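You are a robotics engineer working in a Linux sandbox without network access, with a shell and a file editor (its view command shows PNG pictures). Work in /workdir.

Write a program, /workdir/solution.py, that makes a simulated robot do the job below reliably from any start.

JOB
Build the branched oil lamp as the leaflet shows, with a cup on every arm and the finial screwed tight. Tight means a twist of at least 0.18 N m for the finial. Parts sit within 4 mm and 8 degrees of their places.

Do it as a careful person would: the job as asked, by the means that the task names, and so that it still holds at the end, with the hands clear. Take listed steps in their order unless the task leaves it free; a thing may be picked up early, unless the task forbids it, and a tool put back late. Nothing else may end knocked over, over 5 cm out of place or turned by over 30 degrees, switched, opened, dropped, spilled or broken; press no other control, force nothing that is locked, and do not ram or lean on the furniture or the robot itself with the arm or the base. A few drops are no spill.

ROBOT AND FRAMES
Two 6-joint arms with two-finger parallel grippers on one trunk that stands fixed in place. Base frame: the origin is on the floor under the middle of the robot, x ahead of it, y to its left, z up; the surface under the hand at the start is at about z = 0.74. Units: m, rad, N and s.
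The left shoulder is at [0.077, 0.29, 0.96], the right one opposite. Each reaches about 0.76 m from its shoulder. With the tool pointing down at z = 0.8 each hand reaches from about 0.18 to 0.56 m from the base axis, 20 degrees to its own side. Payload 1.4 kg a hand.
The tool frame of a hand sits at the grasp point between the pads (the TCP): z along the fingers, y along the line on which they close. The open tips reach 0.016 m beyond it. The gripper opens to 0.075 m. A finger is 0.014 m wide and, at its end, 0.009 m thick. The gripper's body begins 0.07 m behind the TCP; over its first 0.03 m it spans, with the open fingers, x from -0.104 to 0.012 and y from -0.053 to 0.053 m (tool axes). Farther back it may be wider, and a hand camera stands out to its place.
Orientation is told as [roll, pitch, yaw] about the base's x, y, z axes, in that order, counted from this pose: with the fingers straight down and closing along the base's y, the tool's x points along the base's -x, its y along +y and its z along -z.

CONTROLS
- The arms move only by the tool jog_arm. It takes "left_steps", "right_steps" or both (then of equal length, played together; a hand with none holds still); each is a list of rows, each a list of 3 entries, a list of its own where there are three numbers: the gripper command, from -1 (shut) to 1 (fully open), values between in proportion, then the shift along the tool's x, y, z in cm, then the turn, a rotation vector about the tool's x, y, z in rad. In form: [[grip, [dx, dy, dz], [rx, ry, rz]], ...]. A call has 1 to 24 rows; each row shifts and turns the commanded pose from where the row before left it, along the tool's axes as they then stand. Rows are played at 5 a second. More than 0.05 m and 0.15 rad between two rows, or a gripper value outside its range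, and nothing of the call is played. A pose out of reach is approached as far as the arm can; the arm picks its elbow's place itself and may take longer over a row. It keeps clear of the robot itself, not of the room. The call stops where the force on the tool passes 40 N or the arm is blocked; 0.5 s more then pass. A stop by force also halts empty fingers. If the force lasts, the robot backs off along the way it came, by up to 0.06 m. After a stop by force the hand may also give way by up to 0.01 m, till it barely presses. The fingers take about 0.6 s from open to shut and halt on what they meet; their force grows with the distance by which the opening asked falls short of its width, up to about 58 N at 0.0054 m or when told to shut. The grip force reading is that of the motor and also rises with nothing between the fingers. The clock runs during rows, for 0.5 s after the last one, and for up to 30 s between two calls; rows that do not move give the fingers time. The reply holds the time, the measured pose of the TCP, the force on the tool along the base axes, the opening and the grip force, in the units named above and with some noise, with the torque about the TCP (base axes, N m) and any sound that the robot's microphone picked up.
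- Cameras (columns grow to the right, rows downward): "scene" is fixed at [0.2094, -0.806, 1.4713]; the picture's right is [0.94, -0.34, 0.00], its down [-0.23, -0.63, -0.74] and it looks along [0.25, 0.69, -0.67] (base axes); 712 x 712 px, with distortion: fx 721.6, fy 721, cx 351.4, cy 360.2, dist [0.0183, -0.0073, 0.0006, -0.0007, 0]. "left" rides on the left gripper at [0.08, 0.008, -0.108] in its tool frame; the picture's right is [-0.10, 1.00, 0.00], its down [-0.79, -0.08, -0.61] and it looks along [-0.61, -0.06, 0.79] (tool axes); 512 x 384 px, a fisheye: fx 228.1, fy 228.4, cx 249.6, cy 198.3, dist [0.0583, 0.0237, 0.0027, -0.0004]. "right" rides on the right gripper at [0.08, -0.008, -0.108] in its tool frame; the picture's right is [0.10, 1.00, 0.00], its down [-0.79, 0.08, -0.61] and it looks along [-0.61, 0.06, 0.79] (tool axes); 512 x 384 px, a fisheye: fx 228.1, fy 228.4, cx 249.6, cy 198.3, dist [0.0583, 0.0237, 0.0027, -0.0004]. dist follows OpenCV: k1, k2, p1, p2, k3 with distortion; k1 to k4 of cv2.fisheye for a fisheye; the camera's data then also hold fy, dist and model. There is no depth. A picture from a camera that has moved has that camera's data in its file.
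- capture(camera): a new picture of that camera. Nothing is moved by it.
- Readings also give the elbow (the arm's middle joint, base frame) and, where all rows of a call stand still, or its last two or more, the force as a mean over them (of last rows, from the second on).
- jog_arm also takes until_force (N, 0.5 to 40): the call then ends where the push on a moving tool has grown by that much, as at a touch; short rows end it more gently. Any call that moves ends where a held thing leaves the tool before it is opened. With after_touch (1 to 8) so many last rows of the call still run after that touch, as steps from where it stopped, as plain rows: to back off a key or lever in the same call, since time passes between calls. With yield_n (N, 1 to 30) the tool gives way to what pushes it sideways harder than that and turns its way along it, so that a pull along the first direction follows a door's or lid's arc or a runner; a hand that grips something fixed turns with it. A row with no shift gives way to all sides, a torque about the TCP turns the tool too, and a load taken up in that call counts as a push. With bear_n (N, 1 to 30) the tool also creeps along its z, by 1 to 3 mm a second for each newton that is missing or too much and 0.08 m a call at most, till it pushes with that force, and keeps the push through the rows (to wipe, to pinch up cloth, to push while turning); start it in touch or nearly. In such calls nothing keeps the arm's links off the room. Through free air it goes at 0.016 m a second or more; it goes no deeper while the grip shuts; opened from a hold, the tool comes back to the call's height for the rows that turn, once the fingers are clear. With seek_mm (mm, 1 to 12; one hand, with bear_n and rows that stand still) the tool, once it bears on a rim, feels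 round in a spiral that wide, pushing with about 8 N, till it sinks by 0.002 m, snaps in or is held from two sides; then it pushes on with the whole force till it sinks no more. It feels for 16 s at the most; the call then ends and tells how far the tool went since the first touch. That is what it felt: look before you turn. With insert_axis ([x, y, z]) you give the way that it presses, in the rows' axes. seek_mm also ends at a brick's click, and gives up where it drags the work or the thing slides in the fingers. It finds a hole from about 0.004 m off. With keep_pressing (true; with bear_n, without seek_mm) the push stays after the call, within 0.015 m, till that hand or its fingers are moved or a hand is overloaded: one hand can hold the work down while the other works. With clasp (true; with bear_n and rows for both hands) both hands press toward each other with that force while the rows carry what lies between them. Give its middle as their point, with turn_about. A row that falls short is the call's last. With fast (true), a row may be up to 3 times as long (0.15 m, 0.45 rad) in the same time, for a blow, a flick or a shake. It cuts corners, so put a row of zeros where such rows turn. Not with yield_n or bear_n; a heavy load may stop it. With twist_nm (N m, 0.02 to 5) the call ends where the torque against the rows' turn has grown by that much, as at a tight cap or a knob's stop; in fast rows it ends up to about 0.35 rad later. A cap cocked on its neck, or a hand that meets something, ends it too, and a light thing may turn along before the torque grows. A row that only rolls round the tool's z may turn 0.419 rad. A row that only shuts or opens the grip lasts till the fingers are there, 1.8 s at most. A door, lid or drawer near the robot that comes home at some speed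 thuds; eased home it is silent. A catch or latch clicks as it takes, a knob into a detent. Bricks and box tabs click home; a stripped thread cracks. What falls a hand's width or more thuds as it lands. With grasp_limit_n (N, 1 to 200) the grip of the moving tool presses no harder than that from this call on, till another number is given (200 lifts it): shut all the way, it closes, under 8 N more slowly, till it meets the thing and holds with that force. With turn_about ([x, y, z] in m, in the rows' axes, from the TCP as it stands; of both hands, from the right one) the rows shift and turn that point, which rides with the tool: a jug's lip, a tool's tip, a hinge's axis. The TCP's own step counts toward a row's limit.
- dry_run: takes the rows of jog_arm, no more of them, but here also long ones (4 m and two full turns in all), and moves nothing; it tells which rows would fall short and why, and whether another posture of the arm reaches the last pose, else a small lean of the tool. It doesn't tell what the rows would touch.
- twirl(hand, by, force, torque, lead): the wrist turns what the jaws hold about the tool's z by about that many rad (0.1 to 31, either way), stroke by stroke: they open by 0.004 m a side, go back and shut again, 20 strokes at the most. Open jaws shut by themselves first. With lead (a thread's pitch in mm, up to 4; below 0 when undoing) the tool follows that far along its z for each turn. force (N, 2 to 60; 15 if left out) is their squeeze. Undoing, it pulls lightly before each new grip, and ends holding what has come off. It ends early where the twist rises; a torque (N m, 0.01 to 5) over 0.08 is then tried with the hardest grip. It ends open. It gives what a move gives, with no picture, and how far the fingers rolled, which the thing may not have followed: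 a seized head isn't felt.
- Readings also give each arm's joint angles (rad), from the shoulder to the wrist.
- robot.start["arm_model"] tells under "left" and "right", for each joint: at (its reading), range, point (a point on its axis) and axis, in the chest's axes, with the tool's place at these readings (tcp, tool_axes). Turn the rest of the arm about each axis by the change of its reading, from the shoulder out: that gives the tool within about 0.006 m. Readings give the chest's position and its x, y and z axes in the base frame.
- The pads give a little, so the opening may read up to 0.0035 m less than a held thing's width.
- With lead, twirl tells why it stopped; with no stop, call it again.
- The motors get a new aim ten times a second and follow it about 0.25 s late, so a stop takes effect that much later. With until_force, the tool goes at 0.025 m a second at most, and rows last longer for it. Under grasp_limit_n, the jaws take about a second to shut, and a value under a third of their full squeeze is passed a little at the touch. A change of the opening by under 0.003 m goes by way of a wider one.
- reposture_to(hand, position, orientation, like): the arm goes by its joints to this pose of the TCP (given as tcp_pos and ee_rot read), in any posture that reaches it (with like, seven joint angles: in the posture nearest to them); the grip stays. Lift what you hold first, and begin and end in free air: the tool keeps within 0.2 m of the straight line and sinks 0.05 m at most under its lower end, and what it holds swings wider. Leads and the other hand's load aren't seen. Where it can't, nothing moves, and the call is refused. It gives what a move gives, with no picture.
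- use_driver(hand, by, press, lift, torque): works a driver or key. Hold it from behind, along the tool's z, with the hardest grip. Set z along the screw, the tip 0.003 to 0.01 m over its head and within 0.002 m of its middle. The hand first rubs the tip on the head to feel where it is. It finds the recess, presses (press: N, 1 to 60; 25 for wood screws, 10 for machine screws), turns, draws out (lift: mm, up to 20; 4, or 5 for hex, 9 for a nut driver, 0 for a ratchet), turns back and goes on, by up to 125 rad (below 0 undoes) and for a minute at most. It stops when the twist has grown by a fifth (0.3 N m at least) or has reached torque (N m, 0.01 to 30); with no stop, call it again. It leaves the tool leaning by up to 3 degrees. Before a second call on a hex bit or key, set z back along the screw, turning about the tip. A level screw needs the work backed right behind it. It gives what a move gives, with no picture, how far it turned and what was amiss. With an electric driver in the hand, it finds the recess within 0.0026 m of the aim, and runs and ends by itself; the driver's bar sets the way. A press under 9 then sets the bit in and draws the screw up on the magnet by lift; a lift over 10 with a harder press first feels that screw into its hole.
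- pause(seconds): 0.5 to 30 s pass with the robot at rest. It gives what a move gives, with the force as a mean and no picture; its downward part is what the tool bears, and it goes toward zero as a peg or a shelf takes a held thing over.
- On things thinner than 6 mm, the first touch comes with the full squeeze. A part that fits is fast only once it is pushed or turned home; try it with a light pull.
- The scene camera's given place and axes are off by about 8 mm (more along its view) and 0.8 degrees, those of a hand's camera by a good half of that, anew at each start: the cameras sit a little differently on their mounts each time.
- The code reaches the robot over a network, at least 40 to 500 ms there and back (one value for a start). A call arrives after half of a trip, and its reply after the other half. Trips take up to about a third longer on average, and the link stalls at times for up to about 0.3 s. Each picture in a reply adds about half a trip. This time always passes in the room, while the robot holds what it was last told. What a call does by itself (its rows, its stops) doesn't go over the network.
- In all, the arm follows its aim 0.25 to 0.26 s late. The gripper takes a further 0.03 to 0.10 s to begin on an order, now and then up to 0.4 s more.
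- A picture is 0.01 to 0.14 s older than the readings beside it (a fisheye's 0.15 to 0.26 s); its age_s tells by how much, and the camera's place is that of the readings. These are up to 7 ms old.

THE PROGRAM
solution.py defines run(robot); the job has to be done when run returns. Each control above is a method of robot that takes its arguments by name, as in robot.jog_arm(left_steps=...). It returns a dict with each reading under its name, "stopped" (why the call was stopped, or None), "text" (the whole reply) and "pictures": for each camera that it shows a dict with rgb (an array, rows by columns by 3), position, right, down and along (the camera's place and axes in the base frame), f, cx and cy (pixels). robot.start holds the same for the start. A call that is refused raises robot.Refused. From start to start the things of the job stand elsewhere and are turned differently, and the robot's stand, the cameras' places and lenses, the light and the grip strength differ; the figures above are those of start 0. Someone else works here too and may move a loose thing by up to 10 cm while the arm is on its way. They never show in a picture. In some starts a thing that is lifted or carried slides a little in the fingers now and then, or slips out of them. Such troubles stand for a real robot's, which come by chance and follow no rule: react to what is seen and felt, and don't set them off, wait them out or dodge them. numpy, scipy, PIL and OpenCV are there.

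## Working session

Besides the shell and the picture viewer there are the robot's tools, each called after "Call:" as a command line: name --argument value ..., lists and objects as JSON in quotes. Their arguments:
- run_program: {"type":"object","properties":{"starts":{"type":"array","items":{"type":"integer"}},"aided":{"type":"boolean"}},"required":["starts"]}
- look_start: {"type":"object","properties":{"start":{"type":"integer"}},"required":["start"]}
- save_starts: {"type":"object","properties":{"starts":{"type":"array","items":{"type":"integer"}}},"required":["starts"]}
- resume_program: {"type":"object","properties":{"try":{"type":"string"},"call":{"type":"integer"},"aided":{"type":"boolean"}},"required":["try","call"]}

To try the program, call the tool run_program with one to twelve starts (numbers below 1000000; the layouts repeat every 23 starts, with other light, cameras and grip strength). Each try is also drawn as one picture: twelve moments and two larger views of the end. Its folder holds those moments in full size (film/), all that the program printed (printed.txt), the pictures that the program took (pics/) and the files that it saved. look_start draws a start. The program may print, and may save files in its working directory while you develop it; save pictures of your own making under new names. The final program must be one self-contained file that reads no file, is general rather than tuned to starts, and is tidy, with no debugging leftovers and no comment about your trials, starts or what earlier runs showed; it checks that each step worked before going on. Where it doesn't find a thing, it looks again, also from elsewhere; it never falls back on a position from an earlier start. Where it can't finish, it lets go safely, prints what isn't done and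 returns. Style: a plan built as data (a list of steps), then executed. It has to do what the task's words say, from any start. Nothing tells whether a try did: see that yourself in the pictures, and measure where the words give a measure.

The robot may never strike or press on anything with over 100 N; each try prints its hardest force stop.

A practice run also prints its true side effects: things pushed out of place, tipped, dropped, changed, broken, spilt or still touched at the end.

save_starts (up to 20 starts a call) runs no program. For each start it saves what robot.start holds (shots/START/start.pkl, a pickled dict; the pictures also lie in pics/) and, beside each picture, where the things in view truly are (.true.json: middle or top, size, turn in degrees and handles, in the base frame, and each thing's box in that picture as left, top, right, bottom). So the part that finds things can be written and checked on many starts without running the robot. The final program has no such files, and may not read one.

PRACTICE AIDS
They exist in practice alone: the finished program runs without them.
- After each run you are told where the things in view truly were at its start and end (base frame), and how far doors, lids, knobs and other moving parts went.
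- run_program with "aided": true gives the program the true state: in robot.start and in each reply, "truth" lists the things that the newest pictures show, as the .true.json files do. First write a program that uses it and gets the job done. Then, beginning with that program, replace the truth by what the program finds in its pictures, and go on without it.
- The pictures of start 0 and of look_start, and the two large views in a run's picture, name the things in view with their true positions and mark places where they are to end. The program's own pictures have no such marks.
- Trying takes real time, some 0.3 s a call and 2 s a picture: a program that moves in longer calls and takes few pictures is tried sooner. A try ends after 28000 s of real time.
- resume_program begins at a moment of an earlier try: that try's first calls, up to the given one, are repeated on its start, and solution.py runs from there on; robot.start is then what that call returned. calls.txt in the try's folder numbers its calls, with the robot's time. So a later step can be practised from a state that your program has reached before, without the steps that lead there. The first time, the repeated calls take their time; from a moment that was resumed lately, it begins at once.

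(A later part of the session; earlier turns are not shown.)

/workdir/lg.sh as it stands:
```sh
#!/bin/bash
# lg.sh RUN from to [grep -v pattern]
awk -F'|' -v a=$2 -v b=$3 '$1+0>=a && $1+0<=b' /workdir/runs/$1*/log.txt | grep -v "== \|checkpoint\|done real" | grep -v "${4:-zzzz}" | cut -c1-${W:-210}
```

```bash
cd /workdir; for s in 26 24 25 27; do tail -1 runs/022_start$s/log.txt; done; W=220 ./lg.sh 022_start26 50 190 "zzz"
```

```text
186|506 end real 348 wait 297 cpu 35
937|2349 end real 2822 wait 2683 cpu 125
564|1491 end real 1379 wait 1270 cpu 102
429|1136 end real 1059 wait 949 cpu 97
68|196   fit foot [-1.3  0.6  0.1  0.  -0.1  1. ] l=0.72 s=0.98/102,0.92/139 | rod [-1.8  0.5  0.1  0.  -0.2  1. ] l=-0.05 s=0.62/208,0.30/326 loc [1, 1]
68|196  search 24 found [('straight hub', [598.0, -475.0, 749.0], 0.95), ('cross hub', [464.0, -574.0, 749.0], 0.9), ('cup', [384.0, 60.0, 754.0], 0.9)] missing {}
68|196    true off [('foot', array([ -0.1,  -0. , -96.9]))]
68|196   plan_slides left cpu 0.4 42
68|196   plan_slides right cpu 0.4 22
68|196  > slide right grasp pinch [ 0.  0. 50.] z [-0.79  0.   -0.62] d 8.2
72|208   fit foot [-0.4 -0.1 -0.1 -0.  -0.   0.1] l=0.71 s=0.81/109 loc [1]
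72|208   fit foot [-0.5  0.2  0.   0.  -0.1 -2.6] l=0.65 s=0.70/108 | rod [-0.8  0.2  0.   0.  -0.1 -2.6] l=-0.09 s=0.39/151 loc [1]
73|213    settle [ 0.9 -0.3 -0.1]
74|213   fit foot [-0.5 -1.2 -0.  -0.  -0.   0.1] l=0.55 s=0.64/92 loc [1]
74|213   fit foot [-0.8  0.4  0.   0.1  0.2  6.5] l=0.39 s=0.65/92 | rod [-0.1 -0.   0.   0.1  0.3  6.5] l=-0.20 s=0.86/143 loc [1]
75|217    settle [-0.9  0.1 -0.8]
76|218   width 10.6 of 8.0
77|221   slid [ 0.35  7.19 -3.15 -1.72 -0.17  0.59] [  3.3   0.  -10. ] 0.0107
78|222    glide [ 0.3 -1.9 -1.8] F [ 9. -3.  0.] w 10.7
80|224    glide [ 0.3 -1.2  2. ] F [-1.  0. -1.] w 14.8
86|241   fit foot [-1.  -1.8  0.1  0.1 -0.   1.4] l=0.86 s=0.97/92,0.90/53 | rod [-1.2 -2.4  0.2  0.2 -0.1  1.4] l=-0.09 s=0.72/242,0.72/212 loc [1, 1]
86|241   plan_slides left cpu 0.3 15
86|241   plan_slides right cpu 0.5 25
86|241  > slide left grasp pinch [ 0.  0. 50.] z [ 0.87  0.   -0.49] d 4.7
92|261   fit foot [ 0.  -0.1 -0.  -0.  -0.  -0. ] l=0.32 s=0.54/264 loc [1]
92|261   fit foot [-0.2 -0.9 -0.1 -0.   0.   0.3] l=0.32 s=0.54/266 | rod [-0.2 -0.8 -0.1 -0.1  0.   0.3] l=-0.02 s=0.93/134 loc [1]
93|266    settle [-0.3  1.3 -0.9]
94|266   fit foot [-0.1 -0.1 -0.  -0.  -0.   0. ] l=0.28 s=0.66/257 loc [1]
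94|266   fit foot [-0.1 -0.3 -0.  -0.1 -0.  -0.3] l=0.29 s=0.66/257 | rod [-0.1 -0.1 -0.  -0.1 -0.  -0.3] l=0.03 s=0.97/92 loc [1]
96|274    settle [-0.9  1.5 -1.4] [ 0.6 -0.2 -0.2]
97|275   width 8.6 of 8.0
98|278   slid [-2.65 -1.05  1.   -0.32 -0.18 -1.41] [  6.6  -5.9 -12.4] 0.0107
99|279    glide [ 0.2  2.3 -1.7] F [ 1.  0. -1.] w 10.7
101|281    glide [ 0.8 -0.8  2. ] F [-1.  0. -1.] w 14.7
109|309   fit foot [ 1.6  4.4  0.1  0.1 -0.  -1.3] l=0.75 s=0.82/178,0.80/193 | rod [ 1.1  4.1  0.3  0.1 -0.1 -1.3] l=-0.12 s=0.73/229,0.66/234 loc [1, 1]
109|309   plan_slides left cpu 0.4 16
109|309   plan_slides right cpu 0.5 21
109|309  > slide right grasp pinch [ 0.  0. 50.] z [ 0.    0.86 -0.51] d 4.5
113|318   fit foot [ 0. -0.  0. -0. -0. -0.] l=0.42 s=0.68/265 loc [1]
113|318   fit foot [-0.1 -0.1  0.   0.   0.  -0.4] l=0.42 s=0.69/263 | rod [ 0.  -0.2  0.   0.   0.1 -0.4] l=-0.08 s=0.90/132 loc [1]
114|323    settle [-0.2  0.1 -0.1]
115|323   fit foot [-0.   0.2 -0.   0.  -0.   0. ] l=0.36 s=0.66/257 loc [0]
115|323   fit foot [ 0.1  0.   0.   0.  -0.   0.1] l=0.36 s=0.67/257 | rod [ 0.1 -0.   0.   0.   0.   0.1] l=-0.07 s=0.86/98 loc [0]
116|327    settle [-0.8 -0.5 -0.6]
117|328   width 8.6 of 8.0
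118|330   slid [-2.98 -2.75  0.06  0.69 -0.75  0.08] [-10.7   4.   -4.6] 0.0101
119|331    glide [-1.6  0.1 -1.5] F [ 2.  0. -1.] w 10.1
121|333    glide [ 0.4 -0.   2.7] F [ 5. -2. -2.] w 15.3
127|351   fit foot [-0.5 -0.6 -0.   0.1 -0.   0.5] l=0.79 s=0.90/143,0.78/195 | rod [-0.7 -1.   0.   0.1 -0.1  0.5] l=-0.08 s=0.46/322,0.48/293 loc [1, 1]
127|351 PRINT place the foot: the foot has not come to its place
127|351   plan_slides left cpu 0.3 30
127|351   plan_slides right cpu 0.5 60
127|351  > slide left grasp pinch [ 0.  0. 50.] z [ 0.   -0.89 -0.46] d 5.3
131|362   fit foot [ 0.  -0.2 -0.  -0.  -0.  -0. ] l=0.28 s=0.51/263 loc [1]
131|362   fit foot [-0.3 -0.8 -0.  -0.  -0.   0. ] l=0.26 s=0.48/263 | rod [-0.4 -0.8 -0.   0.  -0.   0. ] l=-0.03 s=0.39/97 loc [1]
132|367    settle [-0.   0.5 -1.6]
133|367   fit foot [ 0.1 -0.1  0.   0.  -0.  -0. ] l=0.14 s=0.63/256 loc [1]
133|367   fit foot [ 0.1 -0.5 -0.   0.  -0.  -0.4] l=0.13 s=0.60/256 | rod [-0.2 -0.7 -0.   0.  -0.1 -0.4] l=-0.04 s=0.74/88 loc [1]
134|372    settle [ 0.4 -0.4  0.9]
135|373   width 9.8 of 8.0
136|375   slid [-2.78 -0.2   0.98 -0.22 -0.53 -0.97] [  3.4  -5.3 -12.1] 0.0109
137|377    glide [-0.6  1.6 -2.5] F [-0.  1.  1.] w 10.9
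139|379    glide [-0.6  0.7 -0.9] F [ 2. -2. -0.] w 14.7
147|409   fit foot [-0.5  5.   0.  -0.1  0.  -0.3] l=0.68 s=0.91/201,0.80/164 | rod [-0.7  5.4  0.  -0.1 -0.  -0.3] l=-0.11 s=0.65/192,0.60/235 loc [1, 1]
147|409   plan_slides left cpu 0.4 20
147|409   plan_slides right cpu 0.4 22
147|409  > slide right grasp pinch [ 0.  0. 50.] z [ 0.88  0.   -0.47] d 2.8
151|419   fit foot [ 0.   0.1 -0.   0.   0.  -0. ] l=0.39 s=0.66/262 loc [0]
151|419   fit foot [-0.3  0.1 -0.   0.  -0.  -0.3] l=0.40 s=0.66/261 | rod [-0.5  0.1 -0.   0.  -0.  -0.3] l=-0.08 s=0.88/134 loc [0]
152|424    settle [ 0.1  0.1 -0.1]
153|424   fit foot [ 0.  0. -0.  0.  0.  0.] l=0.22 s=0.63/256 loc [0]
153|424   fit foot [-0.1  0.1 -0.   0.  -0.   0.2] l=0.22 s=0.62/255 | rod [-0.3  0.1 -0.  -0.  -0.1  0.2] l=-0.09 s=0.82/96 loc [0]
154|428    settle [0.  0.3 0.9]
155|429   width 8.5 of 8.0
156|431   slid [-1.65 -2.33 -1.53  0.66 -0.19  0.29] [-3.   1.8 -6.8] 0.0095
157|432    glide [-1.5  0.1 -2.2] F [-1. -0. -0.] w 9.5
159|435    glide [1.9 0.1 0.8] F [ 0.  0. -1.] w 15.6
165|452   fit foot [-0.2 -0.6  0.1 -0.   0.   1.1] l=0.77 s=0.85/179,0.71/185 | rod [-0.3 -0.4  0.3 -0.   0.   1.1] l=-0.14 s=0.64/195,0.69/208 loc [1, 1]
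165|452   plan_slides left cpu 0.3 15
165|452   plan_slides right cpu 0.4 26
165|452  > slide right grasp pinch [ 0.  0. 50.] z [ 0.78  0.   -0.63] d 9.4
169|461   fit foot [ 0.2  0.1 -0.1 -0.  -0.   0. ] l=0.67 s=0.74/110 loc [1]
169|461   fit foot [-1.1 -0.1  0.   0.  -0.   0.5] l=0.64 s=0.70/110 | rod [-1.1 -0.2  0.   0.   0.   0.5] l=-0.16 s=0.60/151 loc [1]
170|466    settle [-0.1 -0.6  0.6]
171|466   fit foot [-0.1  0.1 -0.1 -0.  -0.   0. ] l=0.41 s=0.72/95 loc [1]
171|466   fit foot [-1.4  0.9  0.  -0.  -0.  -0.1] l=0.36 s=0.53/99 | rod [-1.7  0.9  0.  -0.  -0.  -0.1] l=-0.16 s=0.72/145 loc [1]
172|470    settle [0.  0.  0.1]
173|471   width 9.5 of 8.0
174|473   slid [ 1.84  2.   -1.6  -0.44  0.43  0.69] [-1.4  0.1 -8.1] 0.0096
175|474    glide [ 0.4 -1.1 -2.4] F [ 0. -0. -1.] w 9.6
177|476    glide [-0.2  0.2  1.7] F [-0. -0. -2.] w 14.8
184|498   fit foot [-0.3 -1.5  0.1 -0.1 -0.  -0.2] l=0.24 s=0.82/185,0.03/157 | rod [-0.5 -1.   0.1 -0.2 -0.1 -0.2] l=-0.02 s=0.33/326,0.05/226 loc [1, 1]
184|498 PRINT place the foot: the foot has not come to its place
186|506 PRINT undone ['place the foot'] 21
186|506 end real 348 wait 297 cpu 35
```

View /workdir/runs/022_start24/film.png

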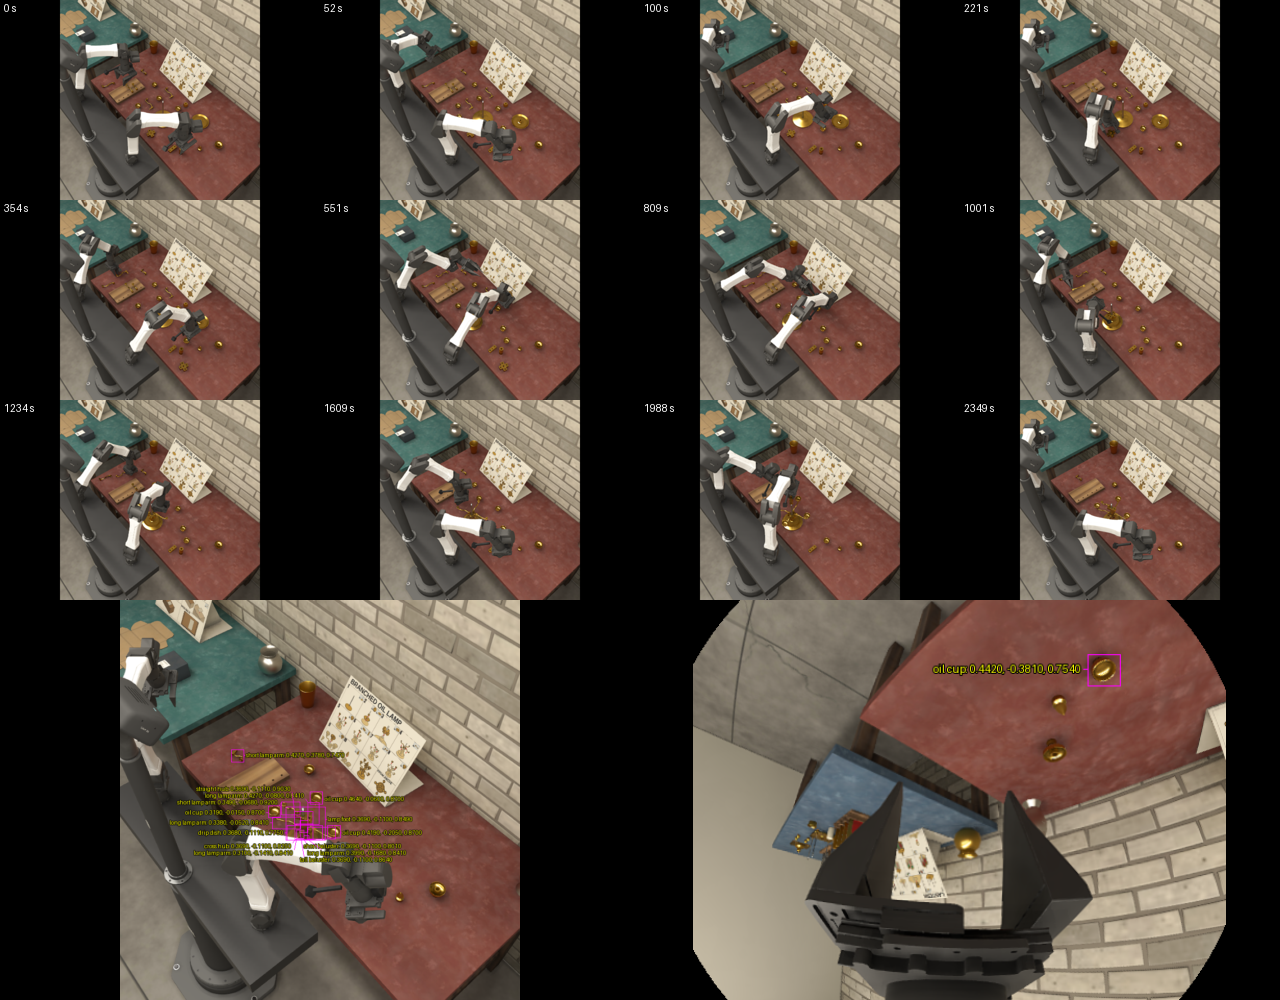

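```bash
cd /workdir; for s in 26 24 25 27; do d=runs/022_start$s; stat -c '%y %n' $d/log.txt $d/ck_boot.pkl $d/views.pkl; grep "done real" $d/log.txt | tr '\n' ';' | cut -c1-900; echo; done; du -sh runs; df -h /workdir | tail -1
```

```text
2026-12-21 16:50:17.482853629 +0000 runs/022_start26/log.txt
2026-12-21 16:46:50.220903158 +0000 runs/022_start26/ck_boot.pkl
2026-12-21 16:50:17.482853629 +0000 runs/022_start26/views.pkl
68|196    done real 141 cpu 20;

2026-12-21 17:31:30.093904344 +0000 runs/022_start24/log.txt
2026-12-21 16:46:49.232903202 +0000 runs/022_start24/ck_boot.pkl
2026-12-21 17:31:30.093904344 +0000 runs/022_start24/views.pkl
67|205    done real 141 cpu 19;149|411    done real 280 cpu 26;199|530    done real 403 cpu 32;246|640    done real 530 cpu 35;289|752    done real 666 cpu 40;353|916    done real 829 cpu 48;467|1211    done real 1109 cpu 67;524|1355    done real 1316 cpu 73;616|1577    done real 1776 cpu 87;652|1665    done real 1896 cpu 92;692|1762    done real 2027 cpu 96;730|1857    done real 2155 cpu 100;767|1943    done real 2280 cpu 103;803|2022    done real 2401 cpu 106;840|2114    done real 2519 cpu 109;877|2199    done real 2648 cpu 112;

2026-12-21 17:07:25.801255923 +0000 runs/022_start25/log.txt
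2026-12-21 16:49:58.776894690 +0000 runs/022_start25/ck_boot.pkl
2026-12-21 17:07:25.801255923 +0000 runs/022_start25/views.pkl
184|520    done real 332 cpu 30;268|748    done real 527 cpu 41;317|867    done real 678 cpu 53;372|999    done real 807 cpu 57;413|1097    done real 901 cpu 61;487|1270    done real 1081 cpu 69;544|1417    done real 1290 cpu 83;

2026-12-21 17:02:07.268300604 +0000 runs/022_start27/log.txt
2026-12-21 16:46:53.056903030 +0000 runs/022_start27/ck_boot.pkl
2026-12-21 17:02:07.268300604 +0000 runs/022_start27/views.pkl
68|212    done real 145 cpu 19;145|394    done real 267 cpu 26;239|623    done real 538 cpu 34;285|733    done real 672 cpu 40;329|837    done real 786 cpu 42;381|967    done real 901 cpu 48;401|1039    done real 962 cpu 67;

1.2G	runs
/dev/vda        252G  3.2G   78G   4% /
```

```bash
cd /workdir; W=190 ./lg.sh 022_start24 50 940 "settle\|glide\|plan_\|  fit" | cut -c1-150
```

```text
67|205  search 24 found [('cup', [310.0, -29.0, 754.0], 0.9), ('cup', [363.0, 54.0, 754.0], 0.9), ('finial', [471.0, -472.0, 762.0], 0.88)] missing {}
67|205    true off [('foot', array([  0.5,  -0.3, -96.9]))]
67|205  > pick right cross hub[ 297. -182.  749.] grasp pinch [ 0. -0. 10.] z [ 0.   -0.01 -1.  ] d 8.3
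75|227   width 57.5 of 58.2
77|228  > put_down right
86|250  > pick right cup[310. -29. 754.] grasp pinch [ 0.  0. 24.] z [-0.11 -0.16 -0.98] d 2.8
94|275   width 39.4 of 40.6
96|276  > put_down right
105|297  > pick left long arm[440.  29. 748.] grasp pinch [85.  0. 25.] z [ 0.   -0.99 -0.12] d 8.9
117|335   width 17.9 of 18.8
119|336  > put_down left
129|359  > slide right grasp pinch [ 0.  0. 65.] z [ 0.  -0.8 -0.6] d 1.2
137|381   width 7.8 of 8.0
138|384   slid [ 2.04  4.12 -1.98 -0.57  0.42  0.39] [ 4.4  0.1 -9.5] 0.0078
149|411    true off [('foot', array([ -0.2,   0. , -96.9]))]
149|411  > pick right dish[ 624. -322.  751.] grasp pinch [ 0.  0. 16.] z [ 0.15 -0.46 -0.87] d 11.3
158|436   width 23.5 of 24.0
160|437  > seat right dish pivot -0.50 drop 0.000 tilt 29
167|455   off [ 1.85 -3.72 28.25 -1.87 -0.66 -0.18]
175|480   off [-1.25  1.15  1.7   0.05  0.11 -0.37]
179|495   tap [0. 0.] [-0.63  0.82 -7.7 ]
194|527   end [-1.34  1.88  0.03 -0.18 -0.13 -0.21]
199|530   sits [-0.02 -0.06 -0.62 -0.63 -0.08  0.05]
199|530    true off [('foot', array([  0.4,   0.6, -96.9])), ('dish', array([ 1. ,  1.4, -0.5]))]
199|530  > pick right short baluster[ 639. -156.  755.] grasp pinch [ 0.  0. 15.] z [-0.36 -0.51 -0.78] d 7.8
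208|556   width 32.6 of 35.8
210|558  > seat right short baluster pivot -0.44 drop 0.000 tilt 34
217|576   off [ 2.09  2.13 29.43 -0.07 -0.51  0.  ]
224|594   off [ 0.88  0.87  1.75  3.47 -2.68 -0.24]
228|608   tap [0. 0.] [-0.   -0.56 -6.19]
241|636   end [-0.29  0.24  3.92 -0.55  0.86 -0.18]
246|640   sits [-0.13 -0.22  0.13  0.39 -0.7   1.63]
246|640    true off [('foot', array([ -0.7,  -0.7, -96.9])), ('short baluster', array([-0.5, -0.8,  0.3]))]
246|640  > pick right cross hub[ 307. -497.  749.] grasp pinch [ 0.  0. 10.] z [-0.29  0.   -0.96] d 9.8
256|676   width 57.5 of 58.2
258|678  > seat right cross hub pivot -0.00 drop 0.000 tilt 18
265|696   off [ 1.71 -0.75 23.31  0.44  1.19  0.05]
273|717   off [-1.18  0.81  2.85  0.15 -0.06 -0.08]
277|731   tap [0. 0.] [-1.53  0.48 -8.06]
284|747   end [-0.44  0.07 -0.33 -0.1   0.11  0.06]
289|752   sits [-0.03  0.01 -0.38  0.93 -0.58  0.06]
289|752    true off [('foot', array([  0.5,  -1.6, -96.9])), ('cross hub', array([ 1. , -0.8, -0.2]))]
289|752  > pick left long arm[621.  15. 749.] grasp pinch [85.  2. 27.] z [ 0.   -0.69  0.72] d 10.8
297|774   width 17.8 of 18.8
299|775  > hand_over left grasp pinch [ 0.  0. 12.] z [-0.06  0.   -1.  ] d 9.8
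313|819   width 11.2 of 11.2
319|833  > seat right long arm pivot -0.00 drop 0.000 tilt 2
326|852   off [-2.35  1.05 22.44 -1.33 -0.16 -0.12]
332|866   off [ 1.32  0.42  2.28  0.29 -0.1   0.94]
335|876   tap [0. 0.] [1.53 1.55 0.68]
336|878   tap [-0.37  0.34] [ 0.12  0.43 -7.08]
339|882   plugged [-0.53 -0.55  1.24 -0.57  1.34 -0.11]
339|882   end [-0.53 -0.55  1.24 -0.57  1.34 -0.11]
353|916   sits [ 1.22 -1.01 -0.2   2.03  3.23  0.18]
353|916    true off [('foot', array([ -1.4,  -1.3, -96.8])), ('long arm', array([-1. , -0.5,  0.3]))]
353|916  > pick left long arm[408. 226. 769.] grasp pinch [ 0.  0. 12.] z [-0.25  0.   -0.97] d 11.7
361|939   width 11.6 of 11.2
363|940  > put_down left
372|962  > pick left long arm[313. 377. 747.] grasp pinch [  0.   0. -11.] z [ 0.   -1.   -0.08] d 13.2
382|993   width 6.2 of 7.0
384|994  > hand_over left grasp pinch [ 0.  0. 12.] z [-0.13  0.   -0.99] d 10.0
397|1034   width 11.4 of 11.2
403|1045  > put_down right
412|1070  > pick left long arm[438.  96. 750.] grasp pinch [  0.  -0. -12.] z [ 0.    0.99 -0.1 ] d 11.4
422|1103   width 6.0 of 7.0
424|1105  > hand_over left grasp pinch [ 0.  0. 12.] z [-0.02  0.   -1.  ] d 7.6
435|1137   width 11.0 of 11.2
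441|1148  > seat right long arm pivot -0.00 drop 0.000 tilt 1
449|1172   off [ 1.69 -2.91 24.56  0.61  1.47 -2.02]
455|1188   off [ 0.55 -0.79  2.1   0.17  0.19  0.05]
459|1202   tap [0. 0.] [ 0.34 -0.44 -6.65]
462|1207   plugged [ 0.06  0.39  1.27 -0.04 -0.58  0.1 ]
462|1207   end [ 0.06  0.39  1.27 -0.04 -0.58  0.1 ]
467|1211   sits [ 0.12 -0.15 -0.11 -0.47  2.92  0.48]
467|1211    true off [('foot', array([ -0.9,  -1.6, -96.9])), ('long arm', array([-0.5,  0.3, -2.6])), ('long arm', array([-1.3, -1.7, -0.7]))]
467|1211  > pick left long arm[456. 396. 748.] grasp pinch [  0.  -0. -10.] z [ 0.   -1.   -0.03] d 10.0
476|1241   width 6.2 of 7.0
478|1242  > hand_over left grasp pinch [ 0.  0. 12.] z [-0.03  0.   -1.  ] d 9.4
491|1283   width 11.4 of 11.2
497|1294  > seat right long arm pivot -0.00 drop 0.000 tilt 1
504|1312   off [-1.83 -1.46 24.39  0.39  0.18 -0.12]
511|1332   off [ 0.33 -0.95  3.06 -0.2  -0.09  0.12]
514|1342   tap [0. 0.] [-1.04  0.07  0.76]
515|1344   tap [-0.37  0.34] [-1.17 -0.15  0.78]
516|1346   tap [ 0.06 -0.7 ] [ 0.33 -0.18 -6.89]
519|1350   plugged [-0.79  0.1   1.44 -0.67  0.12  0.14]
519|1350   end [-0.79  0.1   1.44 -0.67  0.12  0.14]
524|1355   sits [-0.03 -0.03  0.58  1.64  2.76  0.01]
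524|1355    true off [('foot', array([ -0.2,  -1.9, -96.9])), ('long arm', array([-0.2, -0.4, -1.9])), ('long arm', array([-0.6, -2.2, -1.2])), ('long
524|1355  > pick left long arm[336. 451. 749.] grasp pinch [  0.  -0. -10.] z [ 0.   -1.   -0.06] d 13.2
533|1384   width 6.0 of 7.0
535|1386  > hand_over left grasp pinch [ 0.  0. 12.] z [-0.76  0.   -0.65] d 7.5
547|1423   width 11.1 of 11.2
553|1435  > seat right long arm pivot -0.00 drop 0.000 tilt 50
560|1454   off [-1.48  0.63 25.79  1.04  3.18  2.63]
568|1476   off [ 0.45 -1.36  3.16 -0.18  1.32  1.31]
571|1487   tap [0. 0.] [5.02 4.06 0.86]
572|1489   tap [-0.37  0.34] [2.43 3.25 0.74]
573|1491   tap [ 0.06 -0.7 ] [2.53 2.66 0.75]
574|1493   tap [0.53 0.69] [5.33 4.35 0.65]
575|1495   tap [-0.98 -0.17] [4.13 3.65 0.75]
576|1497   tap [ 0.94 -0.6 ] [5.72 4.06 0.87]
577|1499   tap [-0.32  1.18] [4.73 4.55 0.84]
578|1501   tap [-0.61 -1.17] [2.83 2.85 0.56]
579|1503   tap [1.33 0.49] [7.02 4.76 0.67]
580|1505   tap [-1.39  0.57] [3.84 3.85 0.84]
586|1515   off [-0.33 -0.99  5.17  0.15  2.55 -0.16]
590|1529   tap [0. 0.] [5.63 3.99 1.7 ]
591|1531   tap [-0.37  0.34] [5.92 4.39 1.71]
592|1533   tap [ 0.06 -0.7 ] [4.62 3.3  1.81]
593|1535   tap [0.53 0.69] [5.83 4.09 1.7 ]
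594|1537   tap [-0.98 -0.17] [5.12 3.68 1.6 ]
595|1539   tap [ 0.94 -0.6 ] [6.81 4.59 1.73]
596|1541   tap [-0.32  1.18] [5.93 4.48 1.49]
597|1543   tap [-0.61 -1.17] [4.72 3.69 1.62]
598|1544   tap [1.33 0.49] [8.22 5.19 1.53]
599|1546   tap [-1.39  0.57] [5.32 4.48 1.69]
605|1557   off [-3.43 -0.22  3.27 -0.38  0.37  0.16]
608|1568   tap [0. 0.] [-0.32  0.44 -4.99]
611|1572   plugged [ 0.73 -1.02  1.99  0.23 -0.27 -0.01]
611|1572   end [ 0.73 -1.02  1.99  0.23 -0.27 -0.01]
616|1577   sits [ 0.14  0.03 -0.03  1.64  0.62  1.78]
616|1577    true off [('foot', array([  0.1,  -1.4, -96.9])), ('long arm', array([ 0.6,  0.8, -1.9])), ('long arm', array([-0.3, -1.2, -1.3])), ('long
616|1577  > pick left cup[363.  54. 754.] grasp pinch [ 0.  0. 24.] z [-0.16 -0.05 -0.99] d 2.6
624|1602   width 38.4 of 40.6
626|1603  > seat left cup pivot -0.00 drop 0.000 tilt 12
634|1625   off [-2.57 -3.55 21.4   5.29  0.31 -0.57]
642|1649   off [-0.43  0.14  4.22 -0.21 -0.11  0.19]
644|1656   tap [0. 0.] [-0.58 -0.16 -7.87]
647|1660   plugged [ 2.17 -0.65  0.1  -1.66 -2.22 -0.44]
647|1660   end [ 2.17 -0.65  0.1  -1.66 -2.22 -0.44]
652|1665   sits [ 0.23 -0.07  1.45  0.18 -0.7   0.71]
652|1665    true off [('foot', array([  0.7,  -1.4, -96.9])), ('cup', array([-2.3,  1.1, -2.5]))]
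652|1665  > pick left cup[526.  11. 754.] grasp pinch [ 0.  0. 24.] z [-0.35 -0.4  -0.85] d 2.1
663|1698   width 39.7 of 40.6
665|1700  > seat left cup pivot -0.00 drop 0.000 tilt 34
674|1725   off [ 0.23 -2.83 26.2  -0.96  2.53  0.78]
682|1747   off [ 2.26  1.39  2.47 -0.99  0.69 -0.62]
684|1753   tap [0. 0.] [-0.73 -1.53 -5.15]
687|1758   plugged [-1.82 -1.99 -1.18  1.54 -1.04  0.07]
687|1758   end [-1.82 -1.99 -1.18  1.54 -1.04  0.07]
692|1762   sits [-0.21 -0.07 -0.13  0.6   0.66  1.17]
692|1762    true off [('foot', array([ -0.2,  -0.8, -96.8])), ('cup', array([-3.9,  1.5, -3. ])), ('cup', array([-2.2,  1.8, -0.3]))]
692|1762  > pick right cup[ 570. -148.  754.] grasp pinch [ 0.  0. 24.] z [-0.29  0.11 -0.95] d 0.9
704|1802   width 39.4 of 40.6
706|1804  > seat right cup pivot -0.00 drop 0.000 tilt 18
712|1821   off [-0.7  -1.2  23.5   2.08  0.17  0.39]
718|1834   off [ 1.86 -1.45  6.2   0.46 -0.91  0.19]
722|1849   tap [0. 0.] [-0.51  0.29 -7.35]
725|1852   plugged [-0.7   0.08 -0.6   0.62  1.52 -0.72]
725|1852   end [-0.7   0.08 -0.6   0.62  1.52 -0.72]
730|1857   sits [-0.02  0.06  0.55  0.32 -1.13  0.21]
730|1857    true off [('foot', array([  0.1,  -1.1, -96.9])), ('cup', array([-3. ,  0.7, -2.2])), ('cup', array([-0. , -2.2, -1. ])), ('cup', array([-
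730|1857  > pick right cup[ 486. -294.  754.] grasp pinch [ 0.  0. 24.] z [-0.37  0.01 -0.93] d 3.5
738|1878   width 38.6 of 40.6
740|1880  > seat right cup pivot -0.00 drop 0.000 tilt 20
749|1906   off [ 2.66  0.45 25.21 -0.87  0.12  0.6 ]
757|1927   off [ 0.77 -0.78  1.1   0.18  0.28  0.12]
759|1934   tap [0. 0.] [-0.46 -0.47 -6.24]
762|1938   plugged [-0.41  0.13  0.04  0.69  1.2  -0.16]
762|1938   end [-0.41  0.13  0.04  0.69  1.2  -0.16]
767|1943   sits [ 0.09  0.16 -0.07  0.86  1.21  0.02]
767|1943    true off [('foot', array([ -0.6,  -2. , -96.9])), ('cup', array([-3.3,  0.2, -2.5])), ('cup', array([-0.9, -3. , -0.2])), ('cup', array([-
767|1943  > pick right tall baluster[ 360. -414.  770.] grasp pinch [ 0.  0. 58.] z [-0.3   0.18 -0.94] d 4.9
775|1965   width 24.3 of 24.8
777|1967  > seat right tall baluster pivot -0.00 drop 0.000 tilt 21
784|1983   off [ 3.16 -0.06 25.42  0.01 -0.08 -0.38]
790|1998   off [-0.21 -1.15  2.28 -0.17 -0.09 -0.17]
792|2004   tap [0. 0.] [-0.18  0.37 -5.24]
798|2019   end [ 0.16  0.84 -0.72  0.16 -0.17 -0.07]
803|2022   sits [-0.02  0.11 -0.69  0.02 -0.28 -0.26]
803|2022    true off [('foot', array([  1. ,  -1.9, -96.9])), ('tall baluster', array([ 0.9, -2.1, 62.4]))]
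803|2022  > pick right straight hub[ 333. -361.  749.] grasp pinch [ 0.  0. 10.] z [ 0.    0.15 -0.99] d 8.6
811|2045   width 57.6 of 58.2
813|2047  > seat right straight hub pivot -0.00 drop 0.000 tilt 8
822|2074   off [ 2.04 -0.59 26.18 -0.17  0.02 -0.39]
829|2093   off [ 1.02 -2.93  7.   -0.02 -0.29 -0.01]
831|2100   tap [0. 0.] [0.22 0.78 1.28]
832|2102   tap [-0.37  0.34] [-0.21 -0.86 -8.81]
835|2110   end [ 0.29 -1.22  2.11 -0.14 -0.13 -0.05]
840|2114   sits [ 0.07 -0.1   0.54  1.47 -0.2   0.11]
840|2114    true off [('foot', array([  1.2,  -1. , -96.9])), ('straight hub', array([ 0.6, -1.4, 78.6]))]
840|2114  > pick left short arm[447. 207. 769.] grasp pinch [ 0.  0. 12.] z [-0.74  0.   -0.67] d 10.9
848|2136   width 10.9 of 11.2
850|2138  > seat left short arm pivot -0.00 drop 0.000 tilt 43
859|2162   off [ 0.67 -0.88 22.4   0.01 -5.3  -2.53]
867|2183   off [ 0.54 -0.04  7.24  0.06 -2.54  0.91]
869|2190   tap [0. 0.] [-0.63  0.32 -6.13]
872|2194   plugged [ 0.58  0.09  0.12 -0.28  0.86 -0.26]
872|2194   end [ 0.58  0.09  0.12 -0.28  0.86 -0.26]
877|2199   sits [ 0.08 -0.13  0.89 -0.58  1.45  0.77]
877|2199    true off [('foot', array([  0.9,  -0.1, -97. ])), ('short arm', array([ 0.2,  0.6, -1.3]))]
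877|2199  > pick left short arm[612. 304. 748.] grasp pinch [23.  2.  9.] z [ 0.   -0.85 -0.53] d 11.6
885|2225   width 55.5 of 57.6
887|2226  > put_down left
895|2242  > pick left short arm[449. 376. 747.] grasp pinch [23.  0. 10.] z [ 0.   -0.98 -0.18] d 11.5
904|2270   width 55.5 of 57.6
906|2272  > put_down left
914|2287  > pick left short arm[432. 379. 747.] grasp pinch [23.  0. 10.] z [ 0.   -0.98 -0.21] d 12.4
923|2315   width 56.0 of 57.6
925|2317  > put_down left
933|2332 PRINT mount short arm 2 of 2: no short arm can be taken
933|2332 PRINT mount short arm 2 of 2: no short arm can be taken
937|2349 PRINT undone ['mount short arm 2 of 2'] 6
937|2349 end real 2822 wait 2683 cpu 125
```

```bash
cd /workdir
W=190 ./lg.sh 022_start25 60 270 "settle\|glide\|plan_\|  fit" | cut -c1-150; echo ....;  W=200 ./lg.sh 022_start25 544 570 "zzz"
```

```text
68|201  search 24 found [('tall baluster', [583.0, -124.0, 770.0], 0.92), ('short baluster', [311.0, -248.0, 755.0], 0.91), ('cup', [510.0, -108.0, 75
81|237  search 5 found [] missing {'long arm': 1}
96|280  search 5 found [] missing {'long arm': 1}
112|324  search 5 found [] missing {'long arm': 1}
112|324  search 5 found [] missing {'long arm': 1}
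127|364  search 5 found [] missing {'long arm': 1}
141|403  search 5 found [] missing {'long arm': 1}
156|445  search 5 found [] missing {'long arm': 1}
171|485  search 5 found [] missing {'long arm': 1}
184|520  search 5 found [('long arm', [209.0, 228.0, 745.0], 0.56)] missing {}
184|520    true off [('foot', array([  0.8,  -1. , -97. ]))]
184|520  > slide left grasp pinch [ 0.  0. 50.] z [ 0.88  0.   -0.48] d 2.4
194|551   width 8.3 of 8.0
195|554    STOP jog_arm stopped in row 10 (left hand): the arm was blocked; the commanded pose
195|554   slid [ 0.12 -2.85 -1.24  1.77  0.34  1.17] [-1.1  1.2  1. ] 0.0096
206|583  > slide right grasp pinch [ 0.  0. 50.] z [-0.78  0.   -0.62] d 7.3
214|605   width 9.4 of 8.0
215|606   slid [ 2.07  0.65 -0.3  -0.39  0.69  0.03] [ -3.    1.9 -11. ] 0.0094
224|626  > slide left grasp pinch [ 0.  0. 50.] z [ 0.86  0.   -0.5 ] d 7.5
236|664   width 9.2 of 8.0
237|666    STOP jog_arm stopped in row 7 (left hand): the arm was blocked; the commanded pose 
237|666   slid [ 0.63  0.42 -1.17  1.   -0.08  0.76] [-0.2  0.8  0.7] 0.0091
248|693 PRINT place the foot: the foot has not come to its place
248|693  > slide left grasp pinch [ 0.  0. 50.] z [ 0.87  0.   -0.49] d 4.7
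256|716   width 9.2 of 8.0
257|718    STOP jog_arm stopped in row 7 (left hand): the arm was blocked; the commanded pose 
257|718   slid [ 0.85  0.13 -1.48  0.25 -0.09  0.33] [ 0.9 -0.2  1.7] 0.0084
268|748    true off [('foot', array([  0.9,  -0. , -97.1]))]
268|748  > pick right dish[ 548. -339.  751.] grasp pinch [ 0.  0. 16.] z [-0.1  -0.17 -0.98] d 10.9
....
544|1417   fit long arm [-0.3 -0.2 -0.   0.3  0.4  1. ] l=0.56 s=0.58/45,0.52/186 loc [0, 0]
544|1417   sits [-0.14 -0.2   0.49 -0.11  3.77 -1.56]
544|1417    true off [('foot', array([  1.6,  -3.1, -97.3])), ('long arm', array([-1.1, -3.3,  0.3])), ('long arm', array([-0.2, -4.6,  0.3]))]
544|1417   plan_direct left long arm[209. 228. 745.] cpu 0.0 0
544|1417   plan_direct right long arm[209. 228. 745.] cpu 0.0 0
544|1417   plan_pass left long arm[209. 228. 745.] cpu 4.9 False
544|1417   plan_pass right long arm[209. 228. 745.] cpu 0.3 False
544|1417   plan_direct left long arm[585. 202. 747.] cpu 0.0 0
544|1417   plan_direct right long arm[585. 202. 747.] cpu 0.0 0
544|1417   plan_pass left long arm[585. 202. 747.] cpu 3.1 True
544|1417  > pick left long arm[585. 202. 747.] grasp pinch [80.  3. 18.] z [-0.72 -0.69  0.  ] d 13.4
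548|1437   fit long arm [ 0.1 -0.  -0.1  0.2  0.  -0. ] l=0.65 s=0.53/215 loc [1]
551|1450    settle [ 1.5 -1.   1.1] [-1.9  0.9 -1.5] [ 1.2 -0.5  1.3]
552|1450   fit long arm [-0.1 -0.   0.  -0.   0.  -0. ] l=0.61 s=0.57/171 loc [1]
553|1454    settle [-0.3  0.2 -0.7]
554|1456    STOP jog_arm stopped in row 2 (left hand): the held thing left the tool; the comman
554|1456   width 5.7 of 28.3
556|1460    glide [-0.8 -1.1 -0.8] F [ 1. -1. -2.] w 38.2
556|1460 PRINT mount long arm 3 of 4: the fingers did not close on the long arm as they should
556|1460   plan_direct left long arm[209. 228. 745.] cpu 0.0 0
556|1460   plan_direct right long arm[209. 228. 745.] cpu 0.1 0
556|1460   plan_pass left long arm[209. 228. 745.] cpu 4.1 False
556|1460   plan_pass right long arm[209. 228. 745.] cpu 0.3 False
556|1460   plan_direct left long arm[585. 202. 748.] cpu 0.0 0
556|1460   plan_direct right long arm[585. 202. 748.] cpu 0.0 0
556|1460   plan_pass left long arm[585. 202. 748.] cpu 2.6 True
556|1460  > pick left long arm[585. 202. 748.] grasp pinch [59.  3.  7.] z [-0.69 -0.72 -0.02] d 12.8
559|1473   fit long arm [-0.3  0.6 -0.4 -0.7  0.8  0.8] l=0.05 s=0.15/209 loc [1]
560|1475    glide [ 0.4 -0.2 -0.1] F [ 1. -1. -1.] w 13.2
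560|1475 PRINT mount long arm 3 of 4: the long arm is not where it was
564|1491 PRINT undone ['mount long arm 3 of 4'] 15
564|1491 end real 1379 wait 1270 cpu 102
```

```bash
cd /workdir; W=200 ./lg.sh 022_start27 170 192 "zzz" ; echo ...; W=200 ./lg.sh 022_start27 329 430 "settle\|glide"
```

```text
174|477   fit dish [-0.4 -0.4 -0.  -0.3 -0.3  0. ] l=0.51 s=0.44/226,0.60/166,0.38/177 | rod [-0.6 -0.5  0.   0.  -0.   0.2] l=-0.01 s=0.48/111,0.54/203,0.85/94 loc [0, 0, 0]
174|477   off [-0.4   1.13  1.61  0.25  0.23 -0.09]
175|482    settle [-2.8 -1.8 -8.1]
176|484    glide [ -5.5  -4.6 -10.2] F [ 0.  1. -2.] w 21.7
177|485    glide [-3.3 -3.6 -6.8] F [ 2.  1. -1.] w 21.7
178|487    glide [ -5.2  -4.3 -10. ] F [ 1. -0. -0.] w 21.7
179|488    glide [-3.3 -3.5 -7.7] F [-0. -1. -2.] w 21.7
180|490    glide [-4.  -4.4 -9. ] F [1. 2. 0.] w 21.7
181|491    glide [-3.8 -4.5 -8.6] F [-1. -1. -2.] w 21.7
182|492    glide [-4.5 -3.4 -8.4] F [-0. -0. -3.] w 21.7
183|494    glide [-4.  -3.6 -8.3] F [ 0.  0. -1.] w 21.7
184|495    glide [-3.9 -4.6 -8.4] F [ 0.  1. -2.] w 21.7
185|496    glide [-4.4 -4.6 -8.1] F [3. 2. 0.] w 21.7
186|498    glide [-3.3 -4.  -7.5] F [ 2.  2. -1.] w 21.7
187|499    glide [-4.7 -3.8 -8.4] F [-0. -0. -3.] w 21.7
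187|499 PRINT mount dish 1 of 1: the right hand was held up
187|499   plan_direct right dish[ 356. -107.  985.] cpu 0.3 147
187|499  > seat right dish pivot -0.19 drop 0.000 tilt 46
189|504   fit dish [-0.  0.  0.  0.  0.  0.] l=0.61 s=0.57/261 loc [1]
...
329|837   fit cross hub [-0.2 -0.2  0.   0.  -0.   0.1] l=0.36 s=0.74/177,0.00/0 loc [0, 0]
329|837   sits [ 0.16 -0.02  0.09 -0.02  0.68 -0.19]
329|837    true off [('foot', array([  1.6,  -3.3, -96.8])), ('cross hub', array([ 2.5, -2.6,  0.4]))]
329|837   plan_direct left long arm[599. 280. 748.] cpu 0.0 0
329|837   plan_direct right long arm[599. 280. 748.] cpu 0.0 0
329|837   plan_pass left long arm[599. 280. 748.] cpu 1.0 True
329|837  > pick left long arm[599. 280. 748.] grasp pinch [  0.  -0. -10.] z [ 0.   -0.99 -0.1 ] d 13.5
333|851   fit long arm [ 0.  -0.1  0.2 -0.2  0.6  0.2] l=0.81 s=0.72/232 loc [1]
335|856   fit long arm [ 0.   0.   0.   0.1 -0.2 -0.1] l=0.84 s=0.76/226 loc [1]
338|867   width 6.2 of 7.0
340|869   fit long arm [-0.1 -0.   0.1 -0.1 -0.   0. ] l=0.84 s=0.75/195 loc [1]
340|869   plan_direct left long arm[600. 281. 787.] cpu 0.0 0
340|869   plan_pass left long arm[600. 281. 787.] cpu 0.6 True
340|869  > hand_over left grasp pinch [ 0.  0. 12.] z [-0.05  0.   -1.  ] d 8.6
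342|875   fit long arm [ 0.  -0.  -0.1 -0.2  0.3 -0.1] l=0.64 s=0.71/192 loc [1]
346|886   fit long arm [-0.1  0.1  0.2  0.4 -0.   0.1] l=0.67 s=0.67/141,0.70/192 loc [1, 1]
348|891   fit long arm [ 0.   0.  -0.1  0.  -0.4  0. ] l=0.68 s=0.55/154,0.71/192 loc [1, 1]
351|902   width 11.2 of 11.2
355|905   fit long arm [ 0.   0.  -0.3 -0.1 -0.  -0.1] l=0.64 s=0.52/27,0.78/146 loc [0, 1]
357|913   plan_direct right long arm[464. 235. 819.] cpu 0.1 50
357|913  > seat right long arm pivot -0.00 drop 0.000 tilt 4
360|922   fit long arm [0. 0. 0. 0. 0. 0.] l=0.00 s=0.00/0 loc [1]
364|932   fit long arm [-0.5  0.2 -0.5  0.5  0.4 -0.1] l=0.67 s=0.00/0,0.62/153 | cross hub [-2.2  1.8 -0.7 -1.   0.6  0.5] l=0.20 s=0.54/157,0.89/197 loc [0, 1]
364|932   off [ 1.51 -0.83 24.89  0.79  1.35 -0.67]
371|951   fit long arm [ 1.2 -0.7 -0.1 -0.2 -0.7 -0.4] l=0.48 s=1.00/1,0.59/141,0.79/46 | cross hub [ 0.5  0.1 -0.3  0.1 -0.1 -0. ] l=0.14 s=0.49/156,0.87/184,0.78/194 loc [0, 0, 1]
371|951   off [ 0.75 -0.31  3.05  0.29 -0.6  -0.39]
373|958   tap [0. 0.] [-0.81 -0.34 -6.1 ]
376|962   fit long arm [ 0.2 -0.1 -0.1 -0.   0.   0. ] l=0.00 s=0.00/0,0.00/0 | cross hub [-0.2  0.1  0.1  0.1  0.1 -0.1] l=0.13 s=0.63/147,0.77/177 loc [0, 0]
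376|962   plugged [ 0.53 -0.42  0.41  0.22 -0.19  0.18]
376|962   end [ 0.53 -0.42  0.41  0.22 -0.19  0.18]
381|967   fit long arm [ 0.1 -0.3 -0.3 -0.  -0.   0. ] l=0.86 s=0.90/64,0.84/189 loc [0, 0]
381|967   sits [ 0.2  -0.06 -0.05  0.33  4.23 -0.09]
381|967    true off [('foot', array([ -0.1,  -1.9, -96.8])), ('long arm', array([-0.1, -1.4, -0.7]))]
381|967   plan_direct left long arm[382. 406. 769.] cpu 0.2 0
381|967   plan_direct right long arm[382. 406. 769.] cpu 0.2 0
381|967   plan_pass left long arm[382. 406. 769.] cpu 4.7 False
381|967   plan_pass right long arm[382. 406. 769.] cpu 0.1 False
381|967   plan_direct left long arm[422. 406. 769.] cpu 0.2 0
381|967   plan_direct right long arm[422. 406. 769.] cpu 0.2 0
381|967   plan_pass left long arm[422. 406. 769.] cpu 4.5 False
381|967   plan_pass right long arm[422. 406. 769.] cpu 0.2 False
381|967   plan_direct left long arm[463. 406. 769.] cpu 0.3 0
381|967   plan_direct right long arm[463. 406. 769.] cpu 0.2 0
381|967   plan_pass left long arm[463. 406. 769.] cpu 4.5 False
381|967   plan_pass right long arm[463. 406. 769.] cpu 0.1 False
381|967   plan_stagings left long arm[382. 406. 769.] cpu 0.9 42
381|967   plan_stagings right long arm[382. 406. 769.] cpu 0.1 0
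381|967  > pick left long arm[382. 406. 769.] grasp pinch [85. -1. 27.] z [ 0.   -0.78 -0.62] d -0.2
385|994   fit long arm [ 1.6 -0.1 -0.5 -0.8  0.4 -2.3] l=0.48 s=0.54/245 loc [1]
387|999   fit long arm [-0.4  0.1  0.1  0.   1.1  0.5] l=0.29 s=0.38/231 loc [1]
388|1002 PRINT mount long arm 2 of 4: the long arm is not where it was
401|1039  search 5 found [('long arm', [382.0, 406.0, 769.0], 0.74)] missing {}
401|1039    true off [('foot', array([ -0.1,  -1.9, -96.8]))]
401|1039   plan_direct left long arm[382. 406. 769.] cpu 0.2 0
401|1039   plan_direct right long arm[382. 406. 769.] cpu 0.2 0
401|1039   plan_pass left long arm[382. 406. 769.] cpu 4.4 False
401|1039   plan_pass right long arm[382. 406. 769.] cpu 0.1 False
401|1039   plan_direct left long arm[422. 406. 769.] cpu 0.2 0
401|1039   plan_direct right long arm[422. 406. 769.] cpu 0.2 0
401|1039   plan_pass left long arm[422. 406. 769.] cpu 4.4 False
401|1039   plan_pass right long arm[422. 406. 769.] cpu 0.1 False
401|1039   plan_direct left long arm[463. 406. 769.] cpu 0.2 0
401|1039   plan_direct right long arm[463. 406. 769.] cpu 0.2 0
401|1039   plan_pass left long arm[463. 406. 769.] cpu 4.9 False
401|1039   plan_pass right long arm[463. 406. 769.] cpu 0.1 False
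401|1039   plan_stagings left long arm[382. 406. 769.] cpu 0.9 31
401|1039   plan_stagings right long arm[382. 406. 769.] cpu 0.1 0
401|1039  > pick left long arm[382. 406. 769.] grasp pinch [85.  0. 25.] z [ 0.   -0.26 -0.97] d 8.9
405|1065   fit long arm [-0.   0.   0.   0.1 -0.2 -0. ] l=0.63 s=0.62/231 loc [1]
407|1070   fit long arm [-0.1  0.1  0.1  0.1 -0.2  0.1] l=0.62 s=0.59/235 loc [1]
409|1076   width 17.8 of 18.8
411|1078   fit long arm [ 0.3 -0.1 -0.2 -0.2  0.1 -0.2] l=0.60 s=0.60/203 loc [1]
411|1078   plan_stagings left long arm[385. 406. 809.] cpu 0.1 27
411|1078  > put_down left
414|1088   fit long arm [ 0.   0.  -0.1  0.1 -0.1  0. ] l=0.86 s=0.78/203 loc [1]
420|1098   fit long arm [-0.5 -0.7  2.4 -4.8 -4.2  0.2] l=0.63 s=0.59/243 loc [1]
420|1098   plan_direct left long arm[422. 406. 769.] cpu 0.2 0
420|1098   plan_direct right long arm[422. 406. 769.] cpu 0.2 0
420|1098   plan_pass left long arm[422. 406. 769.] cpu 4.3 False
420|1098   plan_pass right long arm[422. 406. 769.] cpu 0.1 False
420|1098   plan_direct left long arm[463. 406. 769.] cpu 0.2 0
420|1098   plan_direct right long arm[463. 406. 769.] cpu 0.2 0
420|1098   plan_pass left long arm[463. 406. 769.] cpu 4.3 False
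420|1098   plan_pass right long arm[463. 406. 769.] cpu 0.1 False
420|1098   plan_direct left long arm[398. 566. 739.] cpu 0.0 0
420|1098   plan_direct right long arm[398. 566. 739.] cpu 0.0 0
420|1098   plan_pass left long arm[398. 566. 739.] cpu 0.1 False
420|1098   plan_pass right long arm[398. 566. 739.] cpu 0.1 False
420|1098   plan_stagings left long arm[422. 406. 769.] cpu 0.9 23
420|1098   plan_stagings right long arm[422. 406. 769.] cpu 0.1 0
420|1098  > pick left long arm[422. 406. 769.] grasp pinch [85. -1. 26.] z [ 0.   -0.83 -0.56] d 0.6
424|1120   fit long arm [ 1.2 -0.  -0.3 -0.2  1.9 -1.7] l=0.41 s=0.50/231 loc [1]
426|1126   fit long arm [-0.2  0.   0.1  0.   0.6  0.3] l=0.35 s=0.36/234 loc [1]
427|1128 PRINT mount long arm 2 of 4: the long arm is not where it was
429|1136 PRINT undone ['mount long arm 2 of 4'] 16
429|1136 end real 1059 wait 949 cpu 97
```

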